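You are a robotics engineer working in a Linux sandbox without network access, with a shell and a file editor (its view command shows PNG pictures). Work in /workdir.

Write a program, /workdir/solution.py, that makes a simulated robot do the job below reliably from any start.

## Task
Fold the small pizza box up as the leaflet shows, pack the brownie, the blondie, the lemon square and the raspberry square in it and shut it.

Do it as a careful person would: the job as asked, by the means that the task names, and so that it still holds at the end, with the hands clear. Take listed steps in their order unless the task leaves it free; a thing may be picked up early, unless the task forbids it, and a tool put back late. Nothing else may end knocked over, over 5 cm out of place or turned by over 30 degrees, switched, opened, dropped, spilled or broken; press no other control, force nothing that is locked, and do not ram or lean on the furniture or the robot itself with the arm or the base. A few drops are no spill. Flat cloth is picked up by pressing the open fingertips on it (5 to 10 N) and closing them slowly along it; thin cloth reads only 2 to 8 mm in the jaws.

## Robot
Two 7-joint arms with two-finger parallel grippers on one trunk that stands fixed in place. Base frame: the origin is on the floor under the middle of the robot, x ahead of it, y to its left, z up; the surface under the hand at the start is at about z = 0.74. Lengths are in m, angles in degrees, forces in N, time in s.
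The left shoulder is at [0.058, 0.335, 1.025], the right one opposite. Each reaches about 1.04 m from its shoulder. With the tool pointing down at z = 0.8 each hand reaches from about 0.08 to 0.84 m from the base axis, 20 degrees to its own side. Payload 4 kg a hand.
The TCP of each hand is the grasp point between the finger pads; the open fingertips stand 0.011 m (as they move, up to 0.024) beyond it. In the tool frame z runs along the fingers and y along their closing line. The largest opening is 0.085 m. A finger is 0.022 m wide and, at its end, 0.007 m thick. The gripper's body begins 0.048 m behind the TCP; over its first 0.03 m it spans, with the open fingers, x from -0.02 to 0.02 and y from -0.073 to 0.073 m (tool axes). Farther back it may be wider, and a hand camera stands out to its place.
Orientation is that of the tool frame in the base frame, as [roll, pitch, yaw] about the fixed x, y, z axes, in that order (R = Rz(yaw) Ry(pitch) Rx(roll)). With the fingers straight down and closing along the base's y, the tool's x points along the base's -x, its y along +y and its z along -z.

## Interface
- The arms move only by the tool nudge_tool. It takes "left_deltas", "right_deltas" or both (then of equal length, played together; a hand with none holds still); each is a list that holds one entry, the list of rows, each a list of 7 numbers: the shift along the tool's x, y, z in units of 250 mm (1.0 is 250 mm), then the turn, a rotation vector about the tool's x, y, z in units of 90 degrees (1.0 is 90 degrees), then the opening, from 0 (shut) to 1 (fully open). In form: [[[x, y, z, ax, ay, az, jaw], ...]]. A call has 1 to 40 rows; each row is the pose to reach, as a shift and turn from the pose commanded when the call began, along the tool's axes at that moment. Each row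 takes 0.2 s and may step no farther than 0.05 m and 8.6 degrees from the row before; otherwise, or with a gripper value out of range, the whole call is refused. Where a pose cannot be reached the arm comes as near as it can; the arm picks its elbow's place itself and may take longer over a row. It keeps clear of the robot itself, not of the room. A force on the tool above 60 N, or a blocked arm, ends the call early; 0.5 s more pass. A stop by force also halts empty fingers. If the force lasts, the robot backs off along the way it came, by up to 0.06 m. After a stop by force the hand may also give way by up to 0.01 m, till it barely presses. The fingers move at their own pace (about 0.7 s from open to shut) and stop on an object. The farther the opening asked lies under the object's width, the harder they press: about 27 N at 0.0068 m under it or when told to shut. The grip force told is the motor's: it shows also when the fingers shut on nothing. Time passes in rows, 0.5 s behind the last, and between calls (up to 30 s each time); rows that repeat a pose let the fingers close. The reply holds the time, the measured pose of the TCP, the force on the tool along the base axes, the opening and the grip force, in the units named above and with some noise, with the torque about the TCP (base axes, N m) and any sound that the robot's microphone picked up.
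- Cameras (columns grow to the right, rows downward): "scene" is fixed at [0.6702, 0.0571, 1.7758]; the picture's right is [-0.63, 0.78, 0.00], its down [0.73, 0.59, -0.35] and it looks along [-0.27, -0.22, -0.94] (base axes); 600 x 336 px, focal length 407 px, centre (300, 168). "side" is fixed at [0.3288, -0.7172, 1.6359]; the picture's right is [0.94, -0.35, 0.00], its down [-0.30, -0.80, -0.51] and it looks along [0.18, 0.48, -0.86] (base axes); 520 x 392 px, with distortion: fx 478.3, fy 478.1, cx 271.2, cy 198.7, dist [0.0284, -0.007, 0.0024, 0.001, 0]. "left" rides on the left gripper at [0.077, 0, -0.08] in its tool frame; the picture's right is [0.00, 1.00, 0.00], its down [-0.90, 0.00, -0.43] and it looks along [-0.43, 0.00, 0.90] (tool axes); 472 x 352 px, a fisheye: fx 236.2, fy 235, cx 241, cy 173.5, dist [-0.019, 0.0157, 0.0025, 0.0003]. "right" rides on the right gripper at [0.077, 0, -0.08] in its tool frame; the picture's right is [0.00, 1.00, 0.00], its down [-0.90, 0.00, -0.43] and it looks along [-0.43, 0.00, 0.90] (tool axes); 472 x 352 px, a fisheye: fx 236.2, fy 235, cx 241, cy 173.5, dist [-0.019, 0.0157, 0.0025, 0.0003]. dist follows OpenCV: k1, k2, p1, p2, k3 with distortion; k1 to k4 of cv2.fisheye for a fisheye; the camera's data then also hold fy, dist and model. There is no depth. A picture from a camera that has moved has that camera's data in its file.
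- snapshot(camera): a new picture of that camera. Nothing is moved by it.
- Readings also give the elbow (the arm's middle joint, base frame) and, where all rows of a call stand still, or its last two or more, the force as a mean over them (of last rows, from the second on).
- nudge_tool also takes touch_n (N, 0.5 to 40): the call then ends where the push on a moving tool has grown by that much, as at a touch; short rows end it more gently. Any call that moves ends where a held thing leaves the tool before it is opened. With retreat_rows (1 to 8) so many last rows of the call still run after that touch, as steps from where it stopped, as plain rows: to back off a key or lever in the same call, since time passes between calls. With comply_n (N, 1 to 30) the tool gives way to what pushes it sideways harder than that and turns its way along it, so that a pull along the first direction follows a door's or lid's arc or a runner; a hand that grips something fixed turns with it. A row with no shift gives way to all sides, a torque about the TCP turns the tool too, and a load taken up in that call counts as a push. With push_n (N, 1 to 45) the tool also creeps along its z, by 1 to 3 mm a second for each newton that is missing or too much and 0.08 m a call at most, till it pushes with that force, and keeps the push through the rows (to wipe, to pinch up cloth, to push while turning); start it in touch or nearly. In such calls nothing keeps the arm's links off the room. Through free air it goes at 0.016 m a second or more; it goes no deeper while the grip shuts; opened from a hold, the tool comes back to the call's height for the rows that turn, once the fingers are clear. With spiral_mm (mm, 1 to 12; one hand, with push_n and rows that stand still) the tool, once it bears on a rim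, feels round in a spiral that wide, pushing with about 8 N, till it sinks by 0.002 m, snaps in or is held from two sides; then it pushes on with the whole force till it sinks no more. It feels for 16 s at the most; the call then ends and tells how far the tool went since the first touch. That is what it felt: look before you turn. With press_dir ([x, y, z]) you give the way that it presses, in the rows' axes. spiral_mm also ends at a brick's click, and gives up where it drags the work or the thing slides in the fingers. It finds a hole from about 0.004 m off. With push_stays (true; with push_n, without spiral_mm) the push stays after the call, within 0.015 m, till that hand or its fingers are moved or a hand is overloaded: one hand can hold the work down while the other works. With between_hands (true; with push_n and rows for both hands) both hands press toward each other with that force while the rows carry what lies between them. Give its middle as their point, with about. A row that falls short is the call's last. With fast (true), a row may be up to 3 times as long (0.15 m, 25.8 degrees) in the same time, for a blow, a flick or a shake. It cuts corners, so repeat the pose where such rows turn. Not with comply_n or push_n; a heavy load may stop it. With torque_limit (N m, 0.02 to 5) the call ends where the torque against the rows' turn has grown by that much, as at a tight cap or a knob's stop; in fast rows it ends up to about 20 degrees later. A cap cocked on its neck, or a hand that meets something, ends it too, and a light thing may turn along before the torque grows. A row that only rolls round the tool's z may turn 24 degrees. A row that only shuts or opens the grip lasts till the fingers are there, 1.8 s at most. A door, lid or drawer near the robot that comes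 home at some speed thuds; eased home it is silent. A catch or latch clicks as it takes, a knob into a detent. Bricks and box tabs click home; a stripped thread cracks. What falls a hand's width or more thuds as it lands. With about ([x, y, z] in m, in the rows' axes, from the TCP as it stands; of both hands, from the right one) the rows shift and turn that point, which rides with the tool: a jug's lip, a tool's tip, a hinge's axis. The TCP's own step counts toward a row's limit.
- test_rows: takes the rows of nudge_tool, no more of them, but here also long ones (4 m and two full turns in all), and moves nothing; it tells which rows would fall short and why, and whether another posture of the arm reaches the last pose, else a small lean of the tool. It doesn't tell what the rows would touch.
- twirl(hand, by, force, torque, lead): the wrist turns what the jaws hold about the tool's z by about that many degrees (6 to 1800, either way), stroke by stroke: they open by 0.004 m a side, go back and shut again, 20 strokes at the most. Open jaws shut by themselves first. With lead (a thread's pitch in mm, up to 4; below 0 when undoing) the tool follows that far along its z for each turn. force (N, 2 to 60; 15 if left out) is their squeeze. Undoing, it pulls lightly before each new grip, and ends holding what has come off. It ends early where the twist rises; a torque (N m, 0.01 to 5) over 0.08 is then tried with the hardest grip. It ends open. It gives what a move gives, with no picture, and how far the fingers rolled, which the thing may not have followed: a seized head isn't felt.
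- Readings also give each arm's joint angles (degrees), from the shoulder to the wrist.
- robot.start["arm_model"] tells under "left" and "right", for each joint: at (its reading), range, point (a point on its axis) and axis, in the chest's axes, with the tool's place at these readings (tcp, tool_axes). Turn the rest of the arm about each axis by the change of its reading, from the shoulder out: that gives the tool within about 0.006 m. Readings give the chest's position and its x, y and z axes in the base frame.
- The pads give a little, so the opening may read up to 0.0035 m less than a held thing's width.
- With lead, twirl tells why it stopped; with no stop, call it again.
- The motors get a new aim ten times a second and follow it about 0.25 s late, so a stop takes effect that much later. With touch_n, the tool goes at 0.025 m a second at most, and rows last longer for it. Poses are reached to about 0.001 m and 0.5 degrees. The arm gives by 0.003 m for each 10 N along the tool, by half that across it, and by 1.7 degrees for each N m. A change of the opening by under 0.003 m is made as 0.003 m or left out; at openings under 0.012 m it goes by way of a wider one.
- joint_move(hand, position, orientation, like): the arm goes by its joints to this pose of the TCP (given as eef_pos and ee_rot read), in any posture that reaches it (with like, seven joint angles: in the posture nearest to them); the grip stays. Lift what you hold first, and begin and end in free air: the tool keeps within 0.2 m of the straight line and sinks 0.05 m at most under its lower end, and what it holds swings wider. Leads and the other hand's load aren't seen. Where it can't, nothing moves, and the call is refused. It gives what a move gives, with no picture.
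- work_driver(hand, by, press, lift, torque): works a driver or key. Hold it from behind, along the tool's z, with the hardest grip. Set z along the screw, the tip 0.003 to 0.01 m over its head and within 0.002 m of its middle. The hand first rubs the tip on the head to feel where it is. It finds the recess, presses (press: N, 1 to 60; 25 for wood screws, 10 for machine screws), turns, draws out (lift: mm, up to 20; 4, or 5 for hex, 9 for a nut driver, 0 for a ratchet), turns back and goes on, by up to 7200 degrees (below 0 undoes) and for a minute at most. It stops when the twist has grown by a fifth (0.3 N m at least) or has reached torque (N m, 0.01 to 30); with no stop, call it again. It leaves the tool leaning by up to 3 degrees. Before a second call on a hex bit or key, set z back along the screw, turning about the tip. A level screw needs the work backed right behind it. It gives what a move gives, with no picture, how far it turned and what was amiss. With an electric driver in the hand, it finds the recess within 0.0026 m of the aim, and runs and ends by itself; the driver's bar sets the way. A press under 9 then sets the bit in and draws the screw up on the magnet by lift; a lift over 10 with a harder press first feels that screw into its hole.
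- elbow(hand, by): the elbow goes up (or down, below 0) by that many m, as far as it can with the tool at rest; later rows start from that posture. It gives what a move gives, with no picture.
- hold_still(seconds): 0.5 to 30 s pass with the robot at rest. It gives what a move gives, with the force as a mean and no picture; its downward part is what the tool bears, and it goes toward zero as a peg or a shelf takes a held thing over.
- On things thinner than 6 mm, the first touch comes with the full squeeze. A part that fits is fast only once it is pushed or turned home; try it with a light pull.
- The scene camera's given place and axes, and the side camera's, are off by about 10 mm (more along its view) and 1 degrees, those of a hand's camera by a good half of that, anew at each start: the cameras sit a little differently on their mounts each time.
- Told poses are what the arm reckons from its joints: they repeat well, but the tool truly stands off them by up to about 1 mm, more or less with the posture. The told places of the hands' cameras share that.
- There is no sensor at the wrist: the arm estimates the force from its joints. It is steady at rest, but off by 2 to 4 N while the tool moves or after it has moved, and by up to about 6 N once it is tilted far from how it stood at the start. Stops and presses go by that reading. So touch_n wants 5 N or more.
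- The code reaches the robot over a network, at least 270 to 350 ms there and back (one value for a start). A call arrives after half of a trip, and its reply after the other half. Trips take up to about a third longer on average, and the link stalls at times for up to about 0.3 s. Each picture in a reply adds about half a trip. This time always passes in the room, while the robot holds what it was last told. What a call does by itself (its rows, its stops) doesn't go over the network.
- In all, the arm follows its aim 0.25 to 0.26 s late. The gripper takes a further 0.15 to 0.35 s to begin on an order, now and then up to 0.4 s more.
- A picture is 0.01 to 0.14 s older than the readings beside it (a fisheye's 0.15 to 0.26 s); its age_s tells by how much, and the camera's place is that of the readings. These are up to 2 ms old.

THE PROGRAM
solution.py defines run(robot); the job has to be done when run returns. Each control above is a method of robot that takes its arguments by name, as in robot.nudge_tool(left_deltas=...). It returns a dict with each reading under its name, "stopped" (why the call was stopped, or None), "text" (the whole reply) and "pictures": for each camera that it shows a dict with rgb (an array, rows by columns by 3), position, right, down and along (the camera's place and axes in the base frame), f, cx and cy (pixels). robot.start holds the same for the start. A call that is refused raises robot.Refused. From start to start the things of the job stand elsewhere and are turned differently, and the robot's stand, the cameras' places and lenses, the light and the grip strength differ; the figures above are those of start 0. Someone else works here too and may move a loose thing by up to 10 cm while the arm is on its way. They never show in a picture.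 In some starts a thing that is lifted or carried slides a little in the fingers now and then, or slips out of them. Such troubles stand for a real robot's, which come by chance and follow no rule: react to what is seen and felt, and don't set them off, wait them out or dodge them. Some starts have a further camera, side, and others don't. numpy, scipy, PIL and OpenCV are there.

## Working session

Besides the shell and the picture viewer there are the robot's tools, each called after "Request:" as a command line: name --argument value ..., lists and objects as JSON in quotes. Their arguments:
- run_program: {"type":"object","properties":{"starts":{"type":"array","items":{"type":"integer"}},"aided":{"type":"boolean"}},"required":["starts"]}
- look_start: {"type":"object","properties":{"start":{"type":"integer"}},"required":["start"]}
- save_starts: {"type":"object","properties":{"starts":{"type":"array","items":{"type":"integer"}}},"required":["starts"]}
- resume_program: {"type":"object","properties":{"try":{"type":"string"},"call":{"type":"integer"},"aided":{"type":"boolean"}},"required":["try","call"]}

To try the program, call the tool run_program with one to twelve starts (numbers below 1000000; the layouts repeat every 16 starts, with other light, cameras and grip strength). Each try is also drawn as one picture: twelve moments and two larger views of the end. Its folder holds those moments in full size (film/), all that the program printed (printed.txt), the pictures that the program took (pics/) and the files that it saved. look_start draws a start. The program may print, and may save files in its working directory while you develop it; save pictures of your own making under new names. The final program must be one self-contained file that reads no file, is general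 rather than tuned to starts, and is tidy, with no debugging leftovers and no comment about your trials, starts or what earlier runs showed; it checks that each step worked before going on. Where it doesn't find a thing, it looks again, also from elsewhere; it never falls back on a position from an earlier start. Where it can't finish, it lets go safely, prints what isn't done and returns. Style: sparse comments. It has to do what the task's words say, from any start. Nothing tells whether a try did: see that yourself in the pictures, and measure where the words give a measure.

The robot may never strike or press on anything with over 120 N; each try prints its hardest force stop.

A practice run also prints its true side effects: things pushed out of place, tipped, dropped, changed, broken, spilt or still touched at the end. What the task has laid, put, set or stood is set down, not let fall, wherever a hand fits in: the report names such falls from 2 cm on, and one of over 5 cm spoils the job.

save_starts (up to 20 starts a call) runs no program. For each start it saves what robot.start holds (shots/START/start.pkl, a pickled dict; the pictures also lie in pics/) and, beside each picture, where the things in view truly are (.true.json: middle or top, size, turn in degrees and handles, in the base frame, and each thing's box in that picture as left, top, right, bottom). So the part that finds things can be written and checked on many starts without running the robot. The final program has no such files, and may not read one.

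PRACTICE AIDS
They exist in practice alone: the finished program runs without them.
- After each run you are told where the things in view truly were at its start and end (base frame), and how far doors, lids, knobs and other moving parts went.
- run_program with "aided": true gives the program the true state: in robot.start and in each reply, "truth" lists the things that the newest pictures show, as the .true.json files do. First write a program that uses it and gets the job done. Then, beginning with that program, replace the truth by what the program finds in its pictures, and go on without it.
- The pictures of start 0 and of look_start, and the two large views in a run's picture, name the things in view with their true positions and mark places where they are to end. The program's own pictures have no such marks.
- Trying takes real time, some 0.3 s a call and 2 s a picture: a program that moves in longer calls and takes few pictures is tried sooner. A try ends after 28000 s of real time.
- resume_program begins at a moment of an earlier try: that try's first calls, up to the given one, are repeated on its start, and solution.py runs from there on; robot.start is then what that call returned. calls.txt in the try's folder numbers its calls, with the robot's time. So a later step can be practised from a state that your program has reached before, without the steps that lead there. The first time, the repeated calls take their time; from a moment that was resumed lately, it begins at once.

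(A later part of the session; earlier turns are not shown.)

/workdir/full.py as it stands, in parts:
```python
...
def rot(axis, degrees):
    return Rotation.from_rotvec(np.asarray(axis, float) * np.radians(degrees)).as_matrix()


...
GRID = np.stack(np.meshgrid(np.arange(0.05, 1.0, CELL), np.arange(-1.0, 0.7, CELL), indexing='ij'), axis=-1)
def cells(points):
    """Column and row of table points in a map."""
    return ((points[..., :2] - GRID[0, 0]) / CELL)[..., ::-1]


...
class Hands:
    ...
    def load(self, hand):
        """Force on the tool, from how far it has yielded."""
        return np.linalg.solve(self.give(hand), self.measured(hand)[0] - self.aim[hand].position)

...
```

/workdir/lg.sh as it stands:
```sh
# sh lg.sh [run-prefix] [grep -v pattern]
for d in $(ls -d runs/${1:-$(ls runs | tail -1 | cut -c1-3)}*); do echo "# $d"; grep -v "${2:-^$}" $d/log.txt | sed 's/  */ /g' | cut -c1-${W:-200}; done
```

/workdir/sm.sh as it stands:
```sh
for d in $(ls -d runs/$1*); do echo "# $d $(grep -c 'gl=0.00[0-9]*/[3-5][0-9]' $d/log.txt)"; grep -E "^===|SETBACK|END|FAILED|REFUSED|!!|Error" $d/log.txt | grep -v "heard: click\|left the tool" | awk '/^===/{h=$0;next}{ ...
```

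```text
truly, at the end (base frame, m): small pizza box middle [0.486, -0.134, 0.741], turned -177.0 degrees; brownie middle [0.519, -0.1, 0.755], turned 93.0 degrees; small pizza box inside top [0.486, -0.136, 0.743], turned -177.0 degrees; blondie middle [0.452, -0.17, 0.755], turned 93.0 degrees; lemon square middle [0.524, -0.165, 0.755], turned 92.0 degrees; raspberry square middle [0.448, -0.102, 0.755], turned 93.0 degrees; small pizza box wall top middle [0.482, -0.046, 0.793], turned to 89.4 degrees (shut 90.0, open 0.0); small pizza box back wall middle [0.49, -0.226, 0.767], turned to 87.7 degrees (shut 90.0, open 0.0); small pizza box left back ear middle [0.548, -0.22, 0.766], turned to 89.5 degrees (shut 90.0, open 0.0); small pizza box right back ear middle [0.433, -0.225, 0.766], turned to 89.5 degrees (shut 90.0, open 0.0); small pizza box front wall middle [0.482, -0.042, 0.767], turned to 89.4 degrees (shut 90.0, open 0.0); small pizza box lid middle [0.487, -0.141, 0.789], turned to 94.5 degrees (shut 90.0, open 0.0); small pizza box inner wall middle [0.483, -0.049, 0.767], turned to 89.8 degrees (shut 90.0, open 0.0); small pizza box lid flap middle [0.483, -0.054, 0.765], turned to 85.3 degrees (shut 90.0, open 0.0); small pizza box right front ear middle [0.426, -0.048, 0.766], turned to 89.6 degrees (shut 90.0, open 0.0); small pizza box left front ear middle [0.539, -0.043, 0.766], turned to 89.6 degrees (shut 90.0, open 0.0)
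truly, parts that move: small pizza box left front ear turns from 90 (shut) to 0 (open) degrees: -0 at the start, -68.5 to 152 on the way, 89.6 at the end; small pizza box left side turns from 90 (shut) to 0 (open) degrees: 0 at the start, 0 to 157.8 on the way, 91.2 at the end; small pizza box front wall turns from 90 (shut) to 0 (open) degrees: -0 at the start, -0 to 90.7 on the way, 89.4 at the end; small pizza box wall top turns from 90 (shut) to 0 (open) degrees: -0 at the start, -0 to 91.1 on the way, 89.4 at the end; small pizza box inner wall turns from 90 (shut) to 0 (open) degrees: 0 at the start, 0 to 139.4 on the way, 89.8 at the end; small pizza box left back ear turns from 90 (shut) to 0 (open) degrees: 0 at the start, -68.4 to 147.3 on the way, 89.5 at the end; small pizza box right front ear turns from 90 (shut) to 0 (open) degrees: -0 at the start, -74 to 149.3 on the way, 89.6 at the end; small pizza box back wall turns from 90 (shut) to 0 (open) degrees: -0 at the start, -0.2 to 90.5 on the way, 87.7 at the end
The box is folded, packed and shut.

start 31: the program ran to its end; ended at 882 s after 354 calls; force stops 0; side effects: none; picture: runs/061_start31/film.png
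truly, at the start (base frame, m): small pizza box middle [0.385, -0.078, 0.741], turned -149.0 degrees; brownie middle [0.371, 0.358, 0.762], turned -105.0 degrees; small pizza box inside top [0.386, -0.08, 0.743], turned -149.0 degrees; blondie middle [0.345, 0.276, 0.762], turned -112.0 degrees; lemon square middle [0.466, 0.327, 0.762], turned -110.0 degrees; raspberry square middle [0.44, 0.245, 0.762], turned -103.0 degrees; small pizza box front wall middle [0.324, 0.022, 0.741], turned to -0.0 degrees (shut 90.0, open 0.0); small pizza box wall top middle [0.309, 0.047, 0.741], turned to -0.0 degrees (shut 90.0, open 0.0); small pizza box left side middle [0.481, -0.02, 0.741], turned to 0.0 degrees (shut 90.0, open 0.0); small pizza box left front ear middle [0.419, 0.08, 0.741], turned to -0.0 degrees (shut 90.0, open 0.0); small pizza box inner wall middle [0.294, 0.071, 0.741], turned to 0.0 degrees (shut 90.0, open 0.0); small pizza box right side middle [0.289, -0.137, 0.741], turned to 0.0 degrees (shut 90.0, open 0.0); small pizza box right front ear middle [0.228, -0.036, 0.741], turned to -0.0 degrees (shut 90.0, open 0.0); small pizza box back wall middle [0.446, -0.178, 0.741], turned to -0.0 degrees (shut 90.0, open 0.0); small pizza box left back ear middle [0.541, -0.12, 0.741], turned to 0.0 degrees (shut 90.0, open 0.0); cooling board middle [0.405, 0.302, 0.745], turned -108.0 degrees
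truly, at the end (base frame, m): small pizza box middle [0.444, -0.17, 0.741], turned -179.0 degrees; brownie middle [0.408, -0.203, 0.755], turned -89.0 degrees; small pizza box inside top [0.444, -0.172, 0.743], turned -179.0 degrees; blondie middle [0.408, -0.139, 0.755], turned -89.0 degrees; lemon square middle [0.478, -0.137, 0.755], turned -89.0 degrees; raspberry square middle [0.479, -0.201, 0.755], turned -89.0 degrees; small pizza box wall top middle [0.442, -0.082, 0.793], turned to 89.7 degrees (shut 90.0, open 0.0); small pizza box back wall middle [0.445, -0.263, 0.767], turned to 87.7 degrees (shut 90.0, open 0.0); small pizza box right back ear middle [0.388, -0.259, 0.766], turned to 89.5 degrees (shut 90.0, open 0.0); small pizza box left back ear middle [0.502, -0.258, 0.766], turned to 89.5 degrees (shut 90.0, open 0.0); small pizza box front wall middle [0.442, -0.078, 0.767], turned to 89.5 degrees (shut 90.0, open 0.0); small pizza box lid middle [0.444, -0.177, 0.789], turned to 94.3 degrees (shut 90.0, open 0.0); small pizza box inner wall middle [0.442, -0.085, 0.767], turned to 89.5 degrees (shut 90.0, open 0.0); small pizza box lid flap middle [0.442, -0.09, 0.765], turned to 85.5 degrees (shut 90.0, open 0.0); small pizza box right front ear middle [0.385, -0.083, 0.766], turned to 89.6 degrees (shut 90.0, open 0.0); small pizza box left front ear middle [0.499, -0.081, 0.766], turned to 89.6 degrees (shut 90.0, open 0.0)
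truly, parts that move: small pizza box front wall turns from 90 (shut) to 0 (open) degrees: -0 at the start, -0 to 90.7 on the way, 89.5 at the end; small pizza box wall top turns from 90 (shut) to 0 (open) degrees: -0 at the start, -0 to 91.4 on the way, 89.7 at the end; small pizza box left side turns from 90 (shut) to 0 (open) degrees: 0 at the start, 0 to 159.3 on the way, 91.4 at the end; small pizza box left front ear turns from 90 (shut) to 0 (open) degrees: -0 at the start, -73.4 to 151.3 on the way, 89.6 at the end; small pizza box inner wall turns from 90 (shut) to 0 (open) degrees: 0 at the start, 0 to 140.2 on the way, 89.5 at the end; small pizza box right side turns from 90 (shut) to 0 (open) degrees: 0 at the start, 0 to 159.6 on the way, 91 at the end; small pizza box right front ear turns from 90 (shut) to 0 (open) degrees: -0 at the start, -74.5 to 149.4 on the way, 89.6 at the end; small pizza box back wall turns from 90 (shut) to 0 (open) degrees: -0 at the start, -0.3 to 90.5 on the way, 87.7 at the end
The box is folded, packed and shut.

start 16: the program ran to its end; ended at 925 s after 363 calls; force stops 0; side effects: none; picture: runs/061_start16/film.png
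truly, at the start (base frame, m): small pizza box middle [0.404, -0.208, 0.741], turned -162.0 degrees; brownie middle [0.428, 0.1, 0.762], turned 12.0 degrees; small pizza box inside top [0.404, -0.209, 0.743], turned -162.0 degrees; blondie middle [0.513, 0.114, 0.762], turned 5.0 degrees; lemon square middle [0.412, 0.199, 0.762], turned 7.0 degrees; raspberry square middle [0.497, 0.212, 0.762], turned 14.0 degrees; small pizza box left side middle [0.51, -0.172, 0.741], turned to 0.0 degrees (shut 90.0, open 0.0); small pizza box front wall middle [0.367, -0.096, 0.741], turned to -0.0 degrees (shut 90.0, open 0.0); cooling board middle [0.463, 0.156, 0.745], turned 9.0 degrees; small pizza box left front ear middle [0.473, -0.061, 0.741], turned to -0.0 degrees (shut 90.0, open 0.0); small pizza box wall top middle [0.358, -0.069, 0.741], turned to -0.0 degrees (shut 90.0, open 0.0); small pizza box inner wall middle [0.349, -0.042, 0.741], turned to 0.0 degrees (shut 90.0, open 0.0); small pizza box right side middle [0.297, -0.243, 0.741], turned to 0.0 degrees (shut 90.0, open 0.0); small pizza box back wall middle [0.441, -0.319, 0.741], turned to -0.0 degrees (shut 90.0, open 0.0); small pizza box left back ear middle [0.547, -0.283, 0.741], turned to 0.0 degrees (shut 90.0, open 0.0); small pizza box right front ear middle [0.26, -0.131, 0.741], turned to -0.0 degrees (shut 90.0, open 0.0)
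truly, at the end (base frame, m): small pizza box middle [0.433, -0.18, 0.741], turned 178.0 degrees; brownie middle [0.402, -0.146, 0.755], turned -2.0 degrees; small pizza box inside top [0.433, -0.182, 0.743], turned 178.0 degrees; blondie middle [0.471, -0.148, 0.755], turned -92.0 degrees; lemon square middle [0.469, -0.213, 0.755], turned -92.0 degrees; raspberry square middle [0.399, -0.211, 0.755], turned -2.0 degrees; small pizza box wall top middle [0.436, -0.091, 0.793], turned to 89.3 degrees (shut 90.0, open 0.0); small pizza box back wall middle [0.43, -0.272, 0.767], turned to 87.7 degrees (shut 90.0, open 0.0); small pizza box left back ear middle [0.487, -0.27, 0.766], turned to 89.5 degrees (shut 90.0, open 0.0); small pizza box right back ear middle [0.373, -0.266, 0.766], turned to 89.5 degrees (shut 90.0, open 0.0); small pizza box front wall middle [0.436, -0.088, 0.767], turned to 89.5 degrees (shut 90.0, open 0.0); small pizza box inner wall middle [0.436, -0.095, 0.767], turned to 89.9 degrees (shut 90.0, open 0.0); small pizza box lid middle [0.433, -0.187, 0.789], turned to 94.5 degrees (shut 90.0, open 0.0); small pizza box lid flap middle [0.436, -0.1, 0.765], turned to 85.3 degrees (shut 90.0, open 0.0); small pizza box left front ear middle [0.493, -0.093, 0.766], turned to 89.6 degrees (shut 90.0, open 0.0); small pizza box right front ear middle [0.379, -0.09, 0.766], turned to 89.6 degrees (shut 90.0, open 0.0)
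truly, parts that move: small pizza box left side turns from 90 (shut) to 0 (open) degrees: 0 at the start, 0 to 158.6 on the way, 91.3 at the end; small pizza box front wall turns from 90 (shut) to 0 (open) degrees: -0 at the start, -0 to 90.6 on the way, 89.5 at the end; small pizza box left front ear turns from 90 (shut) to 0 (open) degrees: -0 at the start, -71.1 to 150.5 on the way, 89.6 at the end; small pizza box wall top turns from 90 (shut) to 0 (open) degrees: -0 at the start, -0 to 91 on the way, 89.3 at the end; small pizza box inner wall turns from 90 (shut) to 0 (open) degrees: 0 at the start, 0 to 139.7 on the way, 89.9 at the end; small pizza box right side turns from 90 (shut) to 0 (open) degrees: 0 at the start, 0 to 159.5 on the way, 91.4 at the end; small pizza box back wall turns from 90 (shut) to 0 (open) degrees: -0 at the start, -0.3 to 90.5 on the way, 87.7 at the end; small pizza box left back ear turns from 90 (shut) to 0 (open) degrees: 0 at the start, -71.1 to 151.2 on the way, 89.5 at the end
The box is folded, packed and shut.

start 20: the program ran to its end; ended at 937 s after 370 calls; force stops 0; side effects: none; picture: runs/061_start20/film.png
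truly, at the start (base frame, m): small pizza box middle [0.513, -0.196, 0.741], turned 158.0 degrees; brownie middle [0.443, 0.219, 0.762], turned -160.0 degrees; small pizza box inside top [0.513, -0.198, 0.743], turned 158.0 degrees; blondie middle [0.361, 0.194, 0.762], turned -167.0 degrees; lemon square middle [0.473, 0.124, 0.762], turned -165.0 degrees; raspberry square middle [0.391, 0.098, 0.762], turned -158.0 degrees; cooling board middle [0.417, 0.159, 0.745], turned -163.0 degrees; small pizza box right side middle [0.409, -0.154, 0.741], turned to 0.0 degrees (shut 90.0, open 0.0); small pizza box right back ear middle [0.366, -0.262, 0.741], turned to 0.0 degrees (shut 90.0, open 0.0); small pizza box right front ear middle [0.454, -0.045, 0.741], turned to -0.0 degrees (shut 90.0, open 0.0); small pizza box back wall middle [0.469, -0.305, 0.741], turned to -0.0 degrees (shut 90.0, open 0.0); small pizza box front wall middle [0.557, -0.087, 0.741], turned to -0.0 degrees (shut 90.0, open 0.0); small pizza box wall top middle [0.568, -0.061, 0.741], turned to -0.0 degrees (shut 90.0, open 0.0); small pizza box left side middle [0.617, -0.238, 0.741], turned to 0.0 degrees (shut 90.0, open 0.0); small pizza box inner wall middle [0.579, -0.034, 0.741], turned to 0.0 degrees (shut 90.0, open 0.0); small pizza box right lid wing middle [0.331, -0.373, 0.741], turned to 0.0 degrees (shut 90.0, open 0.0)
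truly, at the end (base frame, m): small pizza box middle [0.453, -0.182, 0.741], turned 176.0 degrees; brownie middle [0.422, -0.213, 0.755], turned 177.0 degrees; small pizza box inside top [0.453, -0.184, 0.743], turned 176.0 degrees; blondie middle [0.49, -0.217, 0.755], turned 86.0 degrees; lemon square middle [0.493, -0.152, 0.755], turned 86.0 degrees; raspberry square middle [0.423, -0.148, 0.755], turned 176.0 degrees; small pizza box wall top middle [0.459, -0.094, 0.793], turned to 90.0 degrees (shut 90.0, open 0.0); small pizza box back wall middle [0.447, -0.275, 0.767], turned to 87.7 degrees (shut 90.0, open 0.0); small pizza box left back ear middle [0.504, -0.274, 0.766], turned to 89.5 degrees (shut 90.0, open 0.0); small pizza box right back ear middle [0.39, -0.267, 0.766], turned to 89.5 degrees (shut 90.0, open 0.0); small pizza box front wall middle [0.459, -0.09, 0.767], turned to 89.5 degrees (shut 90.0, open 0.0); small pizza box inner wall middle [0.458, -0.098, 0.767], turned to 89.2 degrees (shut 90.0, open 0.0); small pizza box lid middle [0.452, -0.189, 0.789], turned to 94.5 degrees (shut 90.0, open 0.0); small pizza box lid flap middle [0.458, -0.102, 0.765], turned to 85.3 degrees (shut 90.0, open 0.0); small pizza box left front ear middle [0.515, -0.098, 0.766], turned to 89.6 degrees (shut 90.0, open 0.0); small pizza box right front ear middle [0.402, -0.09, 0.766], turned to 89.6 degrees (shut 90.0, open 0.0)
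truly, parts that move: small pizza box right side turns from 90 (shut) to 0 (open) degrees: 0 at the start, 0 to 159.4 on the way, 91.4 at the end; small pizza box right back ear turns from 90 (shut) to 0 (open) degrees: 0 at the start, -73.6 to 150.3 on the way, 89.5 at the end; small pizza box right front ear turns from 90 (shut) to 0 (open) degrees: -0 at the start, -73.6 to 147.3 on the way, 89.6 at the end; small pizza box back wall turns from 90 (shut) to 0 (open) degrees: -0 at the start, -0.2 to 90.5 on the way, 87.7 at the end; small pizza box front wall turns from 90 (shut) to 0 (open) degrees: -0 at the start, -0 to 90.6 on the way, 89.5 at the end; small pizza box wall top turns from 90 (shut) to 0 (open) degrees: -0 at the start, -0 to 91.7 on the way, 90 at the end; small pizza box left side turns from 90 (shut) to 0 (open) degrees: 0 at the start, 0 to 158.1 on the way, 91.3 at the end; small pizza box inner wall turns from 90 (shut) to 0 (open) degrees: 0 at the start, 0 to 140.1 on the way, 89.2 at the end
The box is folded, packed and shut.

start 22: the program ran to its end; ended at 704 s after 266 calls; force stops 0; side effects: none; picture: runs/061_start22/film.png
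truly, at the start (base frame, m): small pizza box middle [0.524, -0.15, 0.741], turned 171.0 degrees; brownie middle [0.453, 0.239, 0.762], turned -107.0 degrees; small pizza box inside top [0.523, -0.152, 0.743], turned 171.0 degrees; blondie middle [0.423, 0.159, 0.762], turned -114.0 degrees; lemon square middle [0.547, 0.205, 0.762], turned -112.0 degrees; raspberry square middle [0.517, 0.124, 0.762], turned -105.0 degrees; small pizza box front wall middle [0.541, -0.034, 0.741], turned to -0.0 degrees (shut 90.0, open 0.0); small pizza box left side middle [0.635, -0.167, 0.741], turned to 0.0 degrees (shut 90.0, open 0.0); small pizza box right side middle [0.413, -0.133, 0.741], turned to 0.0 degrees (shut 90.0, open 0.0); small pizza box wall top middle [0.545, -0.005, 0.741], turned to -0.0 degrees (shut 90.0, open 0.0); small pizza box back wall middle [0.506, -0.266, 0.741], turned to -0.0 degrees (shut 90.0, open 0.0); small pizza box left front ear middle [0.652, -0.05, 0.741], turned to -0.0 degrees (shut 90.0, open 0.0); small pizza box right front ear middle [0.43, -0.017, 0.741], turned to -0.0 degrees (shut 90.0, open 0.0); cooling board middle [0.485, 0.182, 0.745], turned -110.0 degrees; small pizza box inner wall middle [0.55, 0.023, 0.741], turned to 0.0 degrees (shut 90.0, open 0.0); small pizza box left back ear middle [0.617, -0.282, 0.741], turned to 0.0 degrees (shut 90.0, open 0.0)
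truly, at the end (base frame, m): small pizza box middle [0.434, -0.159, 0.742], turned 176.0 degrees; brownie middle [0.453, 0.239, 0.762], turned -107.0 degrees; small pizza box inside top [0.434, -0.16, 0.743], turned 176.0 degrees; blondie middle [0.423, 0.159, 0.762], turned -114.0 degrees; lemon square middle [0.547, 0.205, 0.762], turned -112.0 degrees; raspberry square middle [0.517, 0.124, 0.762], turned -105.0 degrees; small pizza box left lid wing middle [0.497, -0.396, 0.761], turned to 102.5 degrees (shut 90.0, open 0.0); small pizza box right lid wing middle [0.318, -0.385, 0.742], turned to 0.0 degrees (shut 90.0, open 0.0); small pizza box lid middle [0.42, -0.388, 0.741], turned to 0.0 degrees (shut 90.0, open 0.0); small pizza box left back ear middle [0.486, -0.252, 0.766], turned to 87.5 degrees (shut 90.0, open 0.0); small pizza box right back ear middle [0.371, -0.244, 0.766], turned to 89.3 degrees (shut 90.0, open 0.0); small pizza box back wall middle [0.427, -0.276, 0.742], turned to -0.0 degrees (shut 90.0, open 0.0); small pizza box lid flap middle [0.413, -0.495, 0.742], turned to 0.1 degrees (shut 90.0, open 0.0); small pizza box left side middle [0.52, -0.164, 0.767], turned to 91.4 degrees (shut 90.0, open 0.0); small pizza box right side middle [0.348, -0.153, 0.767], turned to 91.4 degrees (shut 90.0, open 0.0); small pizza box wall top middle [0.44, -0.07, 0.792], turned to 93.3 degrees (shut 90.0, open 0.0)
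truly, parts that move: small pizza box front wall turns from 90 (shut) to 0 (open) degrees: -0 at the start, -0 to 90.7 on the way, 89.5 at the end; small pizza box left side turns from 90 (shut) to 0 (open) degrees: 0 at the start, 0 to 158.8 on the way, 91.4 at the end; small pizza box right side turns from 90 (shut) to 0 (open) degrees: 0 at the start, 0 to 159.6 on the way, 91.4 at the end; small pizza box wall top turns from 90 (shut) to 0 (open) degrees: -0 at the start, -0 to 94.7 on the way, 93.3 at the end; small pizza box back wall turns from 90 (shut) to 0 (open) degrees: -0 at the start, -0.7 to -0 on the way, -0 at the end; small pizza box left front ear turns from 90 (shut) to 0 (open) degrees: -0 at the start, -71.9 to 150.6 on the way, 89.6 at the end; small pizza box right front ear turns from 90 (shut) to 0 (open) degrees: -0 at the start, -74.3 to 149.1 on the way, 89.6 at the end; small pizza box inner wall turns from 90 (shut) to 0 (open) degrees: 0 at the start, 0 to 140.2 on the way, 85.9 at the end
near wing: the finger slipped off the near wing
near wing: the finger slipped off the near wing
near wing: the finger slipped off the near wing
near wing: the finger slipped off the near wing
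Not done: near wing, flap, back wall, cake 1, cake 2, cake 3, cake 4, shut the lid

start 26: the program ran to its end; ended at 894 s after 345 calls; force stops 0; side effects: none; picture: runs/061_start26/film.png
truly, at the start (base frame, m): small pizza box middle [0.549, -0.142, 0.741], turned -167.0 degrees; brownie middle [0.616, 0.126, 0.762], turned 15.0 degrees; small pizza box inside top [0.549, -0.144, 0.743], turned -167.0 degrees; blondie middle [0.7, 0.144, 0.762], turned 8.0 degrees; lemon square middle [0.594, 0.223, 0.762], turned 10.0 degrees; raspberry square middle [0.678, 0.242, 0.762], turned 17.0 degrees; small pizza box right side middle [0.44, -0.167, 0.741], turned to 0.0 degrees (shut 90.0, open 0.0); small pizza box back wall middle [0.575, -0.257, 0.741], turned to -0.0 degrees (shut 90.0, open 0.0); small pizza box front wall middle [0.523, -0.028, 0.741], turned to -0.0 degrees (shut 90.0, open 0.0); small pizza box right back ear middle [0.466, -0.281, 0.741], turned to 0.0 degrees (shut 90.0, open 0.0); small pizza box left side middle [0.658, -0.117, 0.741], turned to 0.0 degrees (shut 90.0, open 0.0); small pizza box right front ear middle [0.414, -0.053, 0.741], turned to -0.0 degrees (shut 90.0, open 0.0); small pizza box wall top middle [0.516, 0.0, 0.741], turned to -0.0 degrees (shut 90.0, open 0.0); cooling board middle [0.647, 0.184, 0.745], turned 12.0 degrees; small pizza box inner wall middle [0.51, 0.028, 0.741], turned to 0.0 degrees (shut 90.0, open 0.0); small pizza box left back ear middle [0.684, -0.231, 0.741], turned to 0.0 degrees (shut 90.0, open 0.0)
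truly, at the end (base frame, m): small pizza box middle [0.496, -0.116, 0.741], turned 178.0 degrees; brownie middle [0.465, -0.084, 0.755], turned -2.0 degrees; small pizza box inside top [0.496, -0.118, 0.743], turned 178.0 degrees; blondie middle [0.534, -0.086, 0.755], turned -92.0 degrees; lemon square middle [0.531, -0.151, 0.755], turned -93.0 degrees; raspberry square middle [0.462, -0.147, 0.755], turned -2.0 degrees; small pizza box wall top middle [0.5, -0.028, 0.793], turned to 90.4 degrees (shut 90.0, open 0.0); small pizza box back wall middle [0.492, -0.209, 0.767], turned to 87.7 degrees (shut 90.0, open 0.0); small pizza box left back ear middle [0.55, -0.207, 0.767], turned to 89.5 degrees (shut 90.0, open 0.0); small pizza box right back ear middle [0.435, -0.202, 0.766], turned to 89.5 degrees (shut 90.0, open 0.0); small pizza box front wall middle [0.5, -0.024, 0.767], turned to 89.5 degrees (shut 90.0, open 0.0); small pizza box lid middle [0.496, -0.123, 0.789], turned to 94.5 degrees (shut 90.0, open 0.0); small pizza box inner wall middle [0.5, -0.032, 0.767], turned to 88.8 degrees (shut 90.0, open 0.0); small pizza box lid flap middle [0.499, -0.036, 0.765], turned to 85.3 degrees (shut 90.0, open 0.0); small pizza box left front ear middle [0.556, -0.03, 0.767], turned to 89.6 degrees (shut 90.0, open 0.0); small pizza box right front ear middle [0.443, -0.025, 0.766], turned to 89.6 degrees (shut 90.0, open 0.0)
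truly, parts that move: small pizza box right side turns from 90 (shut) to 0 (open) degrees: 0 at the start, 0 to 159.7 on the way, 91.4 at the end; small pizza box back wall turns from 90 (shut) to 0 (open) degrees: -0 at the start, -0.4 to 90.5 on the way, 87.7 at the end; small pizza box front wall turns from 90 (shut) to 0 (open) degrees: -0 at the start, -0 to 90.7 on the way, 89.5 at the end; small pizza box right back ear turns from 90 (shut) to 0 (open) degrees: 0 at the start, -74.7 to 150 on the way, 89.5 at the end; small pizza box left side turns from 90 (shut) to 0 (open) degrees: 0 at the start, 0 to 157.8 on the way, 90.9 at the end; small pizza box right front ear turns from 90 (shut) to 0 (open) degrees: -0 at the start, -74.7 to 148.2 on the way, 89.6 at the end; small pizza box wall top turns from 90 (shut) to 0 (open) degrees: -0 at the start, -0 to 92.2 on the way, 90.4 at the end; small pizza box inner wall turns from 90 (shut) to 0 (open) degrees: 0 at the start, 0 to 139.2 on the way, 88.8 at the end
The box is folded, packed and shut.

start 27: the program ran to its end; ended at 893 s after 356 calls; force stops 0; side effects: none; picture: runs/061_start27/film.png
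truly, at the start (base frame, m): small pizza box middle [0.456, -0.215, 0.741], turned -179.0 degrees; brownie middle [0.629, 0.15, 0.762], turned 116.0 degrees; small pizza box inside top [0.456, -0.217, 0.743], turned -179.0 degrees; blondie middle [0.595, 0.229, 0.762], turned 109.0 degrees; lemon square middle [0.537, 0.11, 0.762], turned 111.0 degrees; raspberry square middle [0.503, 0.19, 0.762], turned 118.0 degrees; small pizza box back wall middle [0.458, -0.332, 0.741], turned to -0.0 degrees (shut 90.0, open 0.0); pizza box leaflet middle [0.717, -0.262, 0.873], turned -99.0 degrees; small pizza box left side middle [0.568, -0.213, 0.741], turned to 0.0 degrees (shut 90.0, open 0.0); small pizza box left back ear middle [0.569, -0.33, 0.741], turned to 0.0 degrees (shut 90.0, open 0.0); small pizza box right side middle [0.343, -0.217, 0.741], turned to 0.0 degrees (shut 90.0, open 0.0); small pizza box right back ear middle [0.346, -0.334, 0.741], turned to 0.0 degrees (shut 90.0, open 0.0); small pizza box front wall middle [0.454, -0.098, 0.741], turned to -0.0 degrees (shut 90.0, open 0.0); cooling board middle [0.566, 0.17, 0.745], turned 113.0 degrees; small pizza box left front ear middle [0.566, -0.096, 0.741], turned to -0.0 degrees (shut 90.0, open 0.0); small pizza box wall top middle [0.453, -0.069, 0.741], turned to -0.0 degrees (shut 90.0, open 0.0)
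truly, at the end (base frame, m): small pizza box middle [0.419, -0.168, 0.741], turned 176.0 degrees; brownie middle [0.456, -0.14, 0.755], turned 87.0 degrees; small pizza box inside top [0.419, -0.169, 0.743], turned 176.0 degrees; blondie middle [0.451, -0.204, 0.755], turned 87.0 degrees; lemon square middle [0.382, -0.199, 0.755], turned 86.0 degrees; raspberry square middle [0.387, -0.133, 0.755], turned 86.0 degrees; small pizza box wall top middle [0.425, -0.079, 0.793], turned to 89.5 degrees (shut 90.0, open 0.0); small pizza box back wall middle [0.413, -0.26, 0.767], turned to 87.7 degrees (shut 90.0, open 0.0); small pizza box right back ear middle [0.356, -0.252, 0.766], turned to 89.5 degrees (shut 90.0, open 0.0); small pizza box left back ear middle [0.471, -0.26, 0.766], turned to 89.5 degrees (shut 90.0, open 0.0); small pizza box front wall middle [0.425, -0.076, 0.767], turned to 89.5 degrees (shut 90.0, open 0.0); small pizza box inner wall middle [0.425, -0.083, 0.767], turned to 89.7 degrees (shut 90.0, open 0.0); small pizza box lid middle [0.419, -0.175, 0.789], turned to 94.5 degrees (shut 90.0, open 0.0); small pizza box lid flap middle [0.424, -0.088, 0.765], turned to 85.3 degrees (shut 90.0, open 0.0); small pizza box left front ear middle [0.481, -0.083, 0.766], turned to 89.6 degrees (shut 90.0, open 0.0); small pizza box right front ear middle [0.368, -0.076, 0.766], turned to 89.6 degrees (shut 90.0, open 0.0)
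truly, parts that move: small pizza box back wall turns from 90 (shut) to 0 (open) degrees: -0 at the start, -0.1 to 90.5 on the way, 87.7 at the end; small pizza box left side turns from 90 (shut) to 0 (open) degrees: 0 at the start, 0 to 158.3 on the way, 91.3 at the end; small pizza box left back ear turns from 90 (shut) to 0 (open) degrees: 0 at the start, -70.2 to 149.4 on the way, 89.5 at the end; small pizza box right side turns from 90 (shut) to 0 (open) degrees: 0 at the start, 0 to 159.3 on the way, 91.4 at the end; small pizza box right back ear turns from 90 (shut) to 0 (open) degrees: 0 at the start, -73.5 to 148.8 on the way, 89.5 at the end; small pizza box front wall turns from 90 (shut) to 0 (open) degrees: -0 at the start, -0.1 to 90.6 on the way, 89.5 at the end; small pizza box left front ear turns from 90 (shut) to 0 (open) degrees: -0 at the start, -70.3 to 150.7 on the way, 89.6 at the end; small pizza box wall top turns from 90 (shut) to 0 (open) degrees: -0 at the start, -0 to 91.3 on the way, 89.5 at the end
The box is folded, packed and shut.
```

```bash
cd /workdir; sh sm.sh 061; sh lg.sh 061_start22 | awk '/=== 9/,0' | cut -c1-170 | head -90
```

```text
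# runs/061_start16 2
END yaw=-2 tilt=0 bw=88 nbe=90 ns=91 fbe=90 fs=91 lid=94 nw=102 fw=90 nfe=90 wt=89 ffe=90 iw=90 fw=101 flap=85 t=924 cpu=22
# runs/061_start17 0
END yaw=0 tilt=0 nbe=90 ns=91 bw=88 nw=101 nfe=90 lid=94 fw=90 wt=90 fbe=90 iw=89 fs=91 ffe=90 flap=85 fw=101 t=898 cpu=22
# runs/061_start19 2
=== 0 find the box (attempt 0) call 0 t=0
 !! left hand out of reach: row 3 (row 3: joint 6 at its end ; short by 0.015 m and 0.0 degrees)
=== 10 near wing (attempt 0) call 202 t=545
 refit FAILED
END yaw=-4 tilt=0 bw=88 ns=91 nbe=90 fs=91 fbe=90 lid=94 fw=90 nw=103 nfe=90 wt=90 ffe=90 iw=89 fw=102 flap=86 t=932 cpu=23
# runs/061_start20 5
END yaw=-4 tilt=0 nbe=90 bw=88 nw=102 ns=91 lid=94 fbe=90 fw=101 fs=91 nfe=90 fw=90 wt=90 flap=85 iw=89 ffe=90 t=936 cpu=23
# runs/061_start21 0
END yaw=-4 tilt=0 bw=88 fbe=90 fs=91 nbe=90 ns=92 lid=94 fw=101 fw=90 ffe=90 wt=91 iw=88 nfe=90 nw=102 flap=85 t=975 cpu=25
# runs/061_start22 2
=== 10 near wing (attempt 0) call 192 t=532
 SETBACK the finger slipped off the near wing
=== 10 near wing (attempt 1) call 212 t=583
 SETBACK the finger slipped off the near wing
=== 10 near wing (attempt 2) call 232 t=629
 SETBACK the finger slipped off the near wing
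=== 10 near wing (attempt 3) call 252 t=675
 SETBACK the finger slipped off the near wing
END yaw=-4 tilt=0 nbe=89 nw=0 bw=-0 lid=0 ns=91 flap=0 fbe=88 fw=102 fs=91 nfe=90 fw=90 wt=93 iw=86 ffe=90 t=704 cpu=7
# runs/061_start23 1
END yaw=-4 tilt=0 lid=94 nw=102 flap=85 bw=88 fw=102 iw=90 nbe=90 wt=89 fw=90 fbe=90 ns=92 fs=91 nfe=90 ffe=90 t=903 cpu=22
# runs/061_start26 6
END yaw=-2 tilt=0 nbe=90 ns=91 nw=102 bw=88 lid=94 nfe=90 fw=90 wt=90 iw=89 fs=91 fbe=90 flap=85 ffe=90 fw=102 t=894 cpu=22
# runs/061_start27 2
=== 0 find the box (attempt 0) call 0 t=0
 !! left hand out of reach: row 3 (row 3: joint 6 at its end ; short by 0.014 m and 0.0 degrees)
END yaw=-4 tilt=0 nbe=90 bw=88 ns=91 nw=102 lid=94 fbe=90 fs=91 nfe=90 fw=90 wt=90 iw=90 ffe=90 fw=102 flap=85 t=892 cpu=22
# runs/061_start29 5
=== 0 find the box (attempt 0) call 0 t=0
 !! left hand out of reach: row 3 (row 3: joint 6 at its end ; short by 0.006 m and 0.0 degrees)
END yaw=3 tilt=0 ns=91 nfe=90 nbe=90 fw=89 bw=88 wt=89 iw=90 fs=91 nw=102 ffe=90 fbe=90 lid=94 flap=85 fw=100 t=899 cpu=23
# runs/061_start31 0
END yaw=1 tilt=0 nw=101 nbe=90 lid=94 bw=88 ns=91 flap=86 ffe=90 fw=102 fbe=90 fs=91 fw=90 nfe=90 wt=90 iw=90 t=882 cpu=23
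# runs/061_start34 1
=== 0 find the box (attempt 0) call 0 t=0
 !! left hand out of reach: row 1 (row 1: joint 6 at its end ; short by 0.011 m and 0.0 degrees)
END yaw=-3 tilt=0 bw=88 ns=91 fs=91 fw=90 nbe=90 fbe=90 wt=89 nfe=90 ffe=90 iw=90 nw=102 lid=94 fw=102 flap=85 t=967 cpu=23
=== 9 far wing (attempt 0) call 171 t=481
[172] 487s travel<park gl=0.0000/26.1 
 fit p46 err 0.1 0.9 -0.4 sh1.00 fbe=80/88
[176] 497s hold<wing L[-3,3,32] hz=1.7 
 fit p48 err -0.1 2.2 -0.5 sh1.00 fbe=80/88
[180] 502s press_edge<fold L[-3,3,32] hz=1.7 tip=136.4,-225.2,5.0 
[181] 505s press_edge<fold L[-11,2,33] R[14,0,8] hz=1.8 tip=128.1,-224.5,-0.7 
[182] 506s press_edge<fold L[-11,2,33] R[17,-2,5] hz=1.8 tip=127.6,-224.5,-0.6 
[183] 509s fold<wing L[-13,2,33] R[19,-1,6] hz=1.8 tip=120.0,-224.5,22.2 fw=33
[184] 511s fold<wing L[0,3,32] R[6,0,13] hz=1.7 tip=91.7,-224.7,41.0 fw=81
 fit p50 err -0.1 2.3 -0.5 sh0.95 fbe=80/88
 MEASURE far wing 81 true 81
[187] 515s fold<wing L[0,4,32] hz=1.7 tip=46.0,-224.2,9.1 fw=170
[188] 525s fold<wing L[0,4,32] hz=1.7 tip=44.3,-224.1,8.2 
[189] 528s fold<wing L[0,4,32] hz=1.7 fw=102
 fit p52 err -0.4 2.2 -0.5 sh1.00 fbe=80/88
 MEASURE far wing 102 true 102
=== 10 near wing (attempt 0) call 192 t=532
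[193] 539s travel<park x=0.435 y=-0.159 yaw=-4
 fit p54 err 0.6 1.5 0.3 sh1.00 fbe=80/88
[197] 549s hold<wing L[-2,5,32] hz=1.2 
 fit p56 err -0.6 1.8 0.4 sh1.00 fbe=80/88
[201] 556s press_edge<fold L[-2,5,32] hz=1.2 tip=-136.3,-225.7,5.3 
[202] 558s press_edge<fold L[6,3,27] R[-26,2,3] hz=1.4 tip=-137.9,-225.4,-2.3 
[203] 559s press_edge<fold L[6,4,27] R[-19,1,-2] hz=1.4 tip=-138.0,-225.4,-2.3 
[204] 562s fold<wing L[6,4,27] hz=1.4 tip=-113.5,-225.7,22.7 
 SETBACK the finger slipped off the near wing
[205] 565s withdraw<regroup 
[212] 583s travel<park gr=0.0000/25.6 
 fit p58 err 0.9 1.5 0.3 sh1.00 fbe=80/88
 MEASURE near wing 1 true 0
 fit p58 err 0.9 1.5 0.2 sh1.00 fw=97/102 fbe=79/88
=== 10 near wing (attempt 1) call 212 t=583
 fit p60 err 0.4 1.5 0.3 sh1.00 fbe=79/88
[217] 595s hold<wing L[0,3,32] hz=1.3 
 fit p62 err -0.6 1.6 0.3 sh1.00 fbe=79/88
[221] 602s press_edge<fold L[0,3,32] hz=1.3 tip=-136.6,-226.0,4.9 
[222] 604s press_edge<fold L[8,2,26] R[-28,1,3] hz=1.5 tip=-137.6,-226.7,-2.1 
[223] 605s press_edge<fold L[8,1,26] R[-21,3,-1] hz=1.5 tip=-137.7,-226.7,-2.1 
[224] 609s fold<wing L[9,2,26] hz=1.5 tip=-111.9,-226.9,22.4 
 SETBACK the finger slipped off the near wing
[225] 610s withdraw<regroup 
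[232] 629s travel<park gr=0.0000/26.5 
 fit p64 err 0.8 1.1 0.3 sh1.00 fbe=79/88
 MEASURE near wing 1 true 0
 fit p64 err 0.8 1.1 0.3 sh1.00 fbe=79/88
=== 10 near wing (attempt 2) call 232 t=629
 fit p66 err 0.3 1.2 0.3 sh1.00 fbe=78/88
[237] 641s hold<wing L[-1,3,33] hz=1.3 
 fit p68 err -1.4 1.8 0.4 sh0.98 fbe=78/88
[241] 648s press_edge<fold L[-1,3,33] hz=1.2 tip=-136.1,-225.8,5.0 
[242] 650s press_edge<fold L[10,0,27] R[-28,2,4] hz=1.4 tip=-138.1,-225.4,-2.3 
[243] 651s press_edge<fold L[10,0,26] R[-23,1,0] hz=1.4 tip=-137.0,-225.3,-2.4 
[244] 655s fold<wing L[10,0,27] hz=1.6 tip=-109.0,-226.1,22.4 
 SETBACK the finger slipped off the near wing
[245] 656s withdraw<regroup 
[252] 675s travel<park gr=0.0000/24.4 
 fit p70 err 1.2 1.4 0.3 sh1.00 fbe=78/88
 MEASURE near wing 1 true 0
 fit p70 err 1.2 1.4 0.3 sh1.00 fbe=78/88
=== 10 near wing (attempt 3) call 252 t=675
 fit p72 err 0.7 1.3 0.4 sh1.00 fbe=77/88
[257] 687s hold<wing L[-2,3,34] hz=1.3 
 fit p74 err -0.9 1.8 0.5 sh0.99 fbe=77/88
[261] 693s press_edge<fold L[-2,4,34] hz=1.3 tip=-137.4,-226.2,5.0 
[262] 695s press_edge<fold L[8,3,29] R[-29,2,2] hz=1.5 tip=-137.3,-226.1,-2.7 
[263] 697s press_edge<fold L[8,3,29] R[-24,0,-1] hz=1.4 tip=-137.3,-226.1,-2.8 
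[264] 699s fold<wing L[9,3,28] hz=1.4 tip=-108.7,-226.3,23.0 
 SETBACK the finger slipped off the near wing
[265] 701s withdraw L[-2,1,7] 
END yaw=-4 tilt=0 nbe=89 nw=0 bw=-0 lid=0 ns=91 flap=0 fbe=88 fw=102 fs=91 nfe=90 fw=90 wt=93 iw=86 ffe=90 t=704 cpu=7
```

```bash
cd /workdir; cat > /tmp/t.py <<'EOF'
exec(open('/workdir/dev/vt.py').read())
import glob,zlib,base64
for d in sorted(glob.glob('/workdir/runs/061_start*'))+sorted(glob.glob('/workdir/runs/053_start*')):
    ck=pickle.load(open(d+'/ck.pkl','rb'))
    if 10 not in ck: continue
    out=[]
    for k,pt in ((2,(-.1374,0)),(10,(-.125,-.226))):
        s=pickle.loads(zlib.decompress(base64.b64decode(ck[k][1]))); T=s['T']
        p=rot(Z,T['yaw'])@(*pt,0)+(T['x'],T['y'],0)
        j=int(round(cells(p)[0])); col=s['table'][:,j]; e=GRID[np.argmax(col),0,0]
        out.append(f"k{k} box {T['x']:.3f} {T['y']:.3f} {T['yaw']:.0f} edge {p[0]:.3f} table {e:.3f} margin {(p[0]-e)*1000:.0f}")
    print(d[-11:],s['goal'],*out)
EOF
python3 /tmp/t.py; sh lg.sh 061_start19 | grep -B6 -A6 "refit FAILED" | cut -c1-170
```

```text
061_start16 [ 0.45 -0.19  0.  ] k2 box 0.444 -0.192 2 edge 0.307 table 0.240 margin 67 k10 box 0.438 -0.189 -1 edge 0.309 table 0.240 margin 69
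061_start17 [ 0.495 -0.14   0.   ] k2 box 0.495 -0.140 3 edge 0.358 table 0.335 margin 23 k10 box 0.489 -0.139 0 edge 0.364 table 0.335 margin 29
061_start19 [ 0.45  -0.165  0.   ] k2 box 0.451 -0.168 0 edge 0.314 table 0.290 margin 24 k10 box 0.446 -0.169 -2 edge 0.313 table 0.290 margin 23
061_start20 [ 0.45 -0.19  0.  ] k2 box 0.454 -0.191 -2 edge 0.317 table 0.235 margin 82 k10 box 0.451 -0.190 -3 edge 0.314 table 0.235 margin 79
061_start21 [ 0.445 -0.205  0.   ] k2 box 0.439 -0.206 -1 edge 0.302 table 0.170 margin 132 k10 box 0.436 -0.202 -3 edge 0.299 table 0.175 margin 124
061_start22 [ 0.45  -0.165  0.   ] k2 box 0.444 -0.169 -2 edge 0.307 table 0.285 margin 22 k10 box 0.437 -0.163 -3 edge 0.300 table 0.285 margin 15
061_start23 [ 0.45  -0.165  0.   ] k2 box 0.453 -0.169 0 edge 0.316 table 0.285 margin 31 k10 box 0.445 -0.161 -2 edge 0.312 table 0.285 margin 27
061_start26 [ 0.495 -0.125  0.   ] k2 box 0.500 -0.118 1 edge 0.363 table 0.335 margin 28 k10 box 0.493 -0.115 -2 edge 0.360 table 0.335 margin 25
061_start27 [ 0.42  -0.185  0.   ] k2 box 0.427 -0.174 1 edge 0.290 table 0.165 margin 125 k10 box 0.422 -0.173 -2 edge 0.289 table 0.170 margin 119
061_start29 [ 0.495 -0.13   0.   ] k2 box 0.495 -0.130 3 edge 0.358 table 0.335 margin 23 k10 box 0.489 -0.130 3 edge 0.376 table 0.335 margin 41
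061_start31 [ 0.45 -0.17  0.  ] k2 box 0.451 -0.169 3 edge 0.314 table 0.235 margin 79 k10 box 0.446 -0.168 1 edge 0.325 table 0.235 margin 90
061_start34 [ 0.375 -0.215  0.   ] k2 box 0.371 -0.213 0 edge 0.234 table 0.170 margin 64 k10 box 0.367 -0.211 -1 edge 0.238 table 0.175 margin 63
/053_start1 [ 0.505 -0.14   0.   ] k2 box 0.505 -0.140 3 edge 0.368 table 0.335 margin 33 k10 box 0.497 -0.135 0 edge 0.372 table 0.335 margin 37
053_start11 [ 0.405 -0.195  0.   ] k2 box 0.405 -0.189 0 edge 0.268 table 0.170 margin 98 k10 box 0.399 -0.191 -2 edge 0.266 table 0.175 margin 91
053_start12 [ 0.45 -0.17  0.  ] k2 box 0.445 -0.178 0 edge 0.308 table 0.235 margin 73 k10 box 0.441 -0.172 -2 edge 0.308 table 0.235 margin 73
053_start14 [ 0.45 -0.17  0.  ] k2 box 0.450 -0.169 0 edge 0.313 table 0.235 margin 78 k10 box 0.445 -0.166 -2 edge 0.312 table 0.235 margin 77
053_start15 [ 0.45 -0.17  0.  ] k2 box 0.451 -0.170 3 edge 0.314 table 0.235 margin 79 k10 box 0.446 -0.169 0 edge 0.321 table 0.235 margin 86
/053_start2 [ 0.37 -0.22  0.  ] k2 box 0.376 -0.218 -2 edge 0.239 table 0.175 margin 64 k10 box 0.374 -0.213 -1 edge 0.245 table 0.180 margin 65
/053_start3 [ 0.45  -0.165  0.   ] k2 box 0.447 -0.154 1 edge 0.310 table 0.290 margin 20 k10 box 0.441 -0.153 -1 edge 0.312 table 0.290 margin 22
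/053_start5 [ 0.445 -0.205  0.   ] k2 box 0.441 -0.205 -1 edge 0.304 table 0.180 margin 124 k10 box 0.435 -0.200 -3 edge 0.298 table 0.180 margin 118
/053_start7 [ 0.455 -0.16   0.   ] k2 box 0.457 -0.165 0 edge 0.320 table 0.285 margin 35 k10 box 0.450 -0.161 -3 edge 0.313 table 0.285 margin 28
/053_start8 [ 0.45  -0.165  0.   ] k2 box 0.461 -0.165 -3 edge 0.324 table 0.285 margin 39 k10 box 0.454 -0.165 -4 edge 0.314 table 0.285 margin 29
/053_start9 [ 0.45  -0.165  0.   ] k2 box 0.452 -0.173 -3 edge 0.315 table 0.235 margin 80 k10 box 0.445 -0.172 -4 edge 0.305 table 0.235 margin 70
 fit p60 err 1.0 -0.5 -0.2 sh1.00 
[211] 569s press_edge<fold L[-3,2,30] hz=1.5 tip=-137.8,-225.9,4.4 
[212] 572s press_edge<fold L[6,0,26] R[-15,2,7] hz=1.5 tip=-129.9,-226.2,-0.1 
[213] 573s press_edge<fold L[6,0,26] R[-18,2,5] hz=1.5 tip=-129.5,-226.3,-0.1 
[214] 575s fold<wing L[8,0,24] R[-17,2,6] hz=1.4 tip=-122.0,-226.8,22.2 nw=32
[215] 577s fold<wing L[0,-1,27] R[-2,0,13] hz=1.4 tip=-88.6,-226.7,37.5 nw=91
 refit FAILED
 fit p62 err 2.4 -0.6 -0.2 sh0.59 
 MEASURE near wing 90 true 91
[218] 581s fold<wing L[0,0,27] hz=1.4 tip=-45.6,-226.2,8.1 nw=172
[219] 591s fold<wing L[0,-1,28] hz=1.4 tip=-45.5,-226.2,8.0 
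[220] 594s fold<wing L[0,-1,27] hz=1.4 nw=103
 fit p64 err 0.7 -0.6 -0.0 sh1.00 
```

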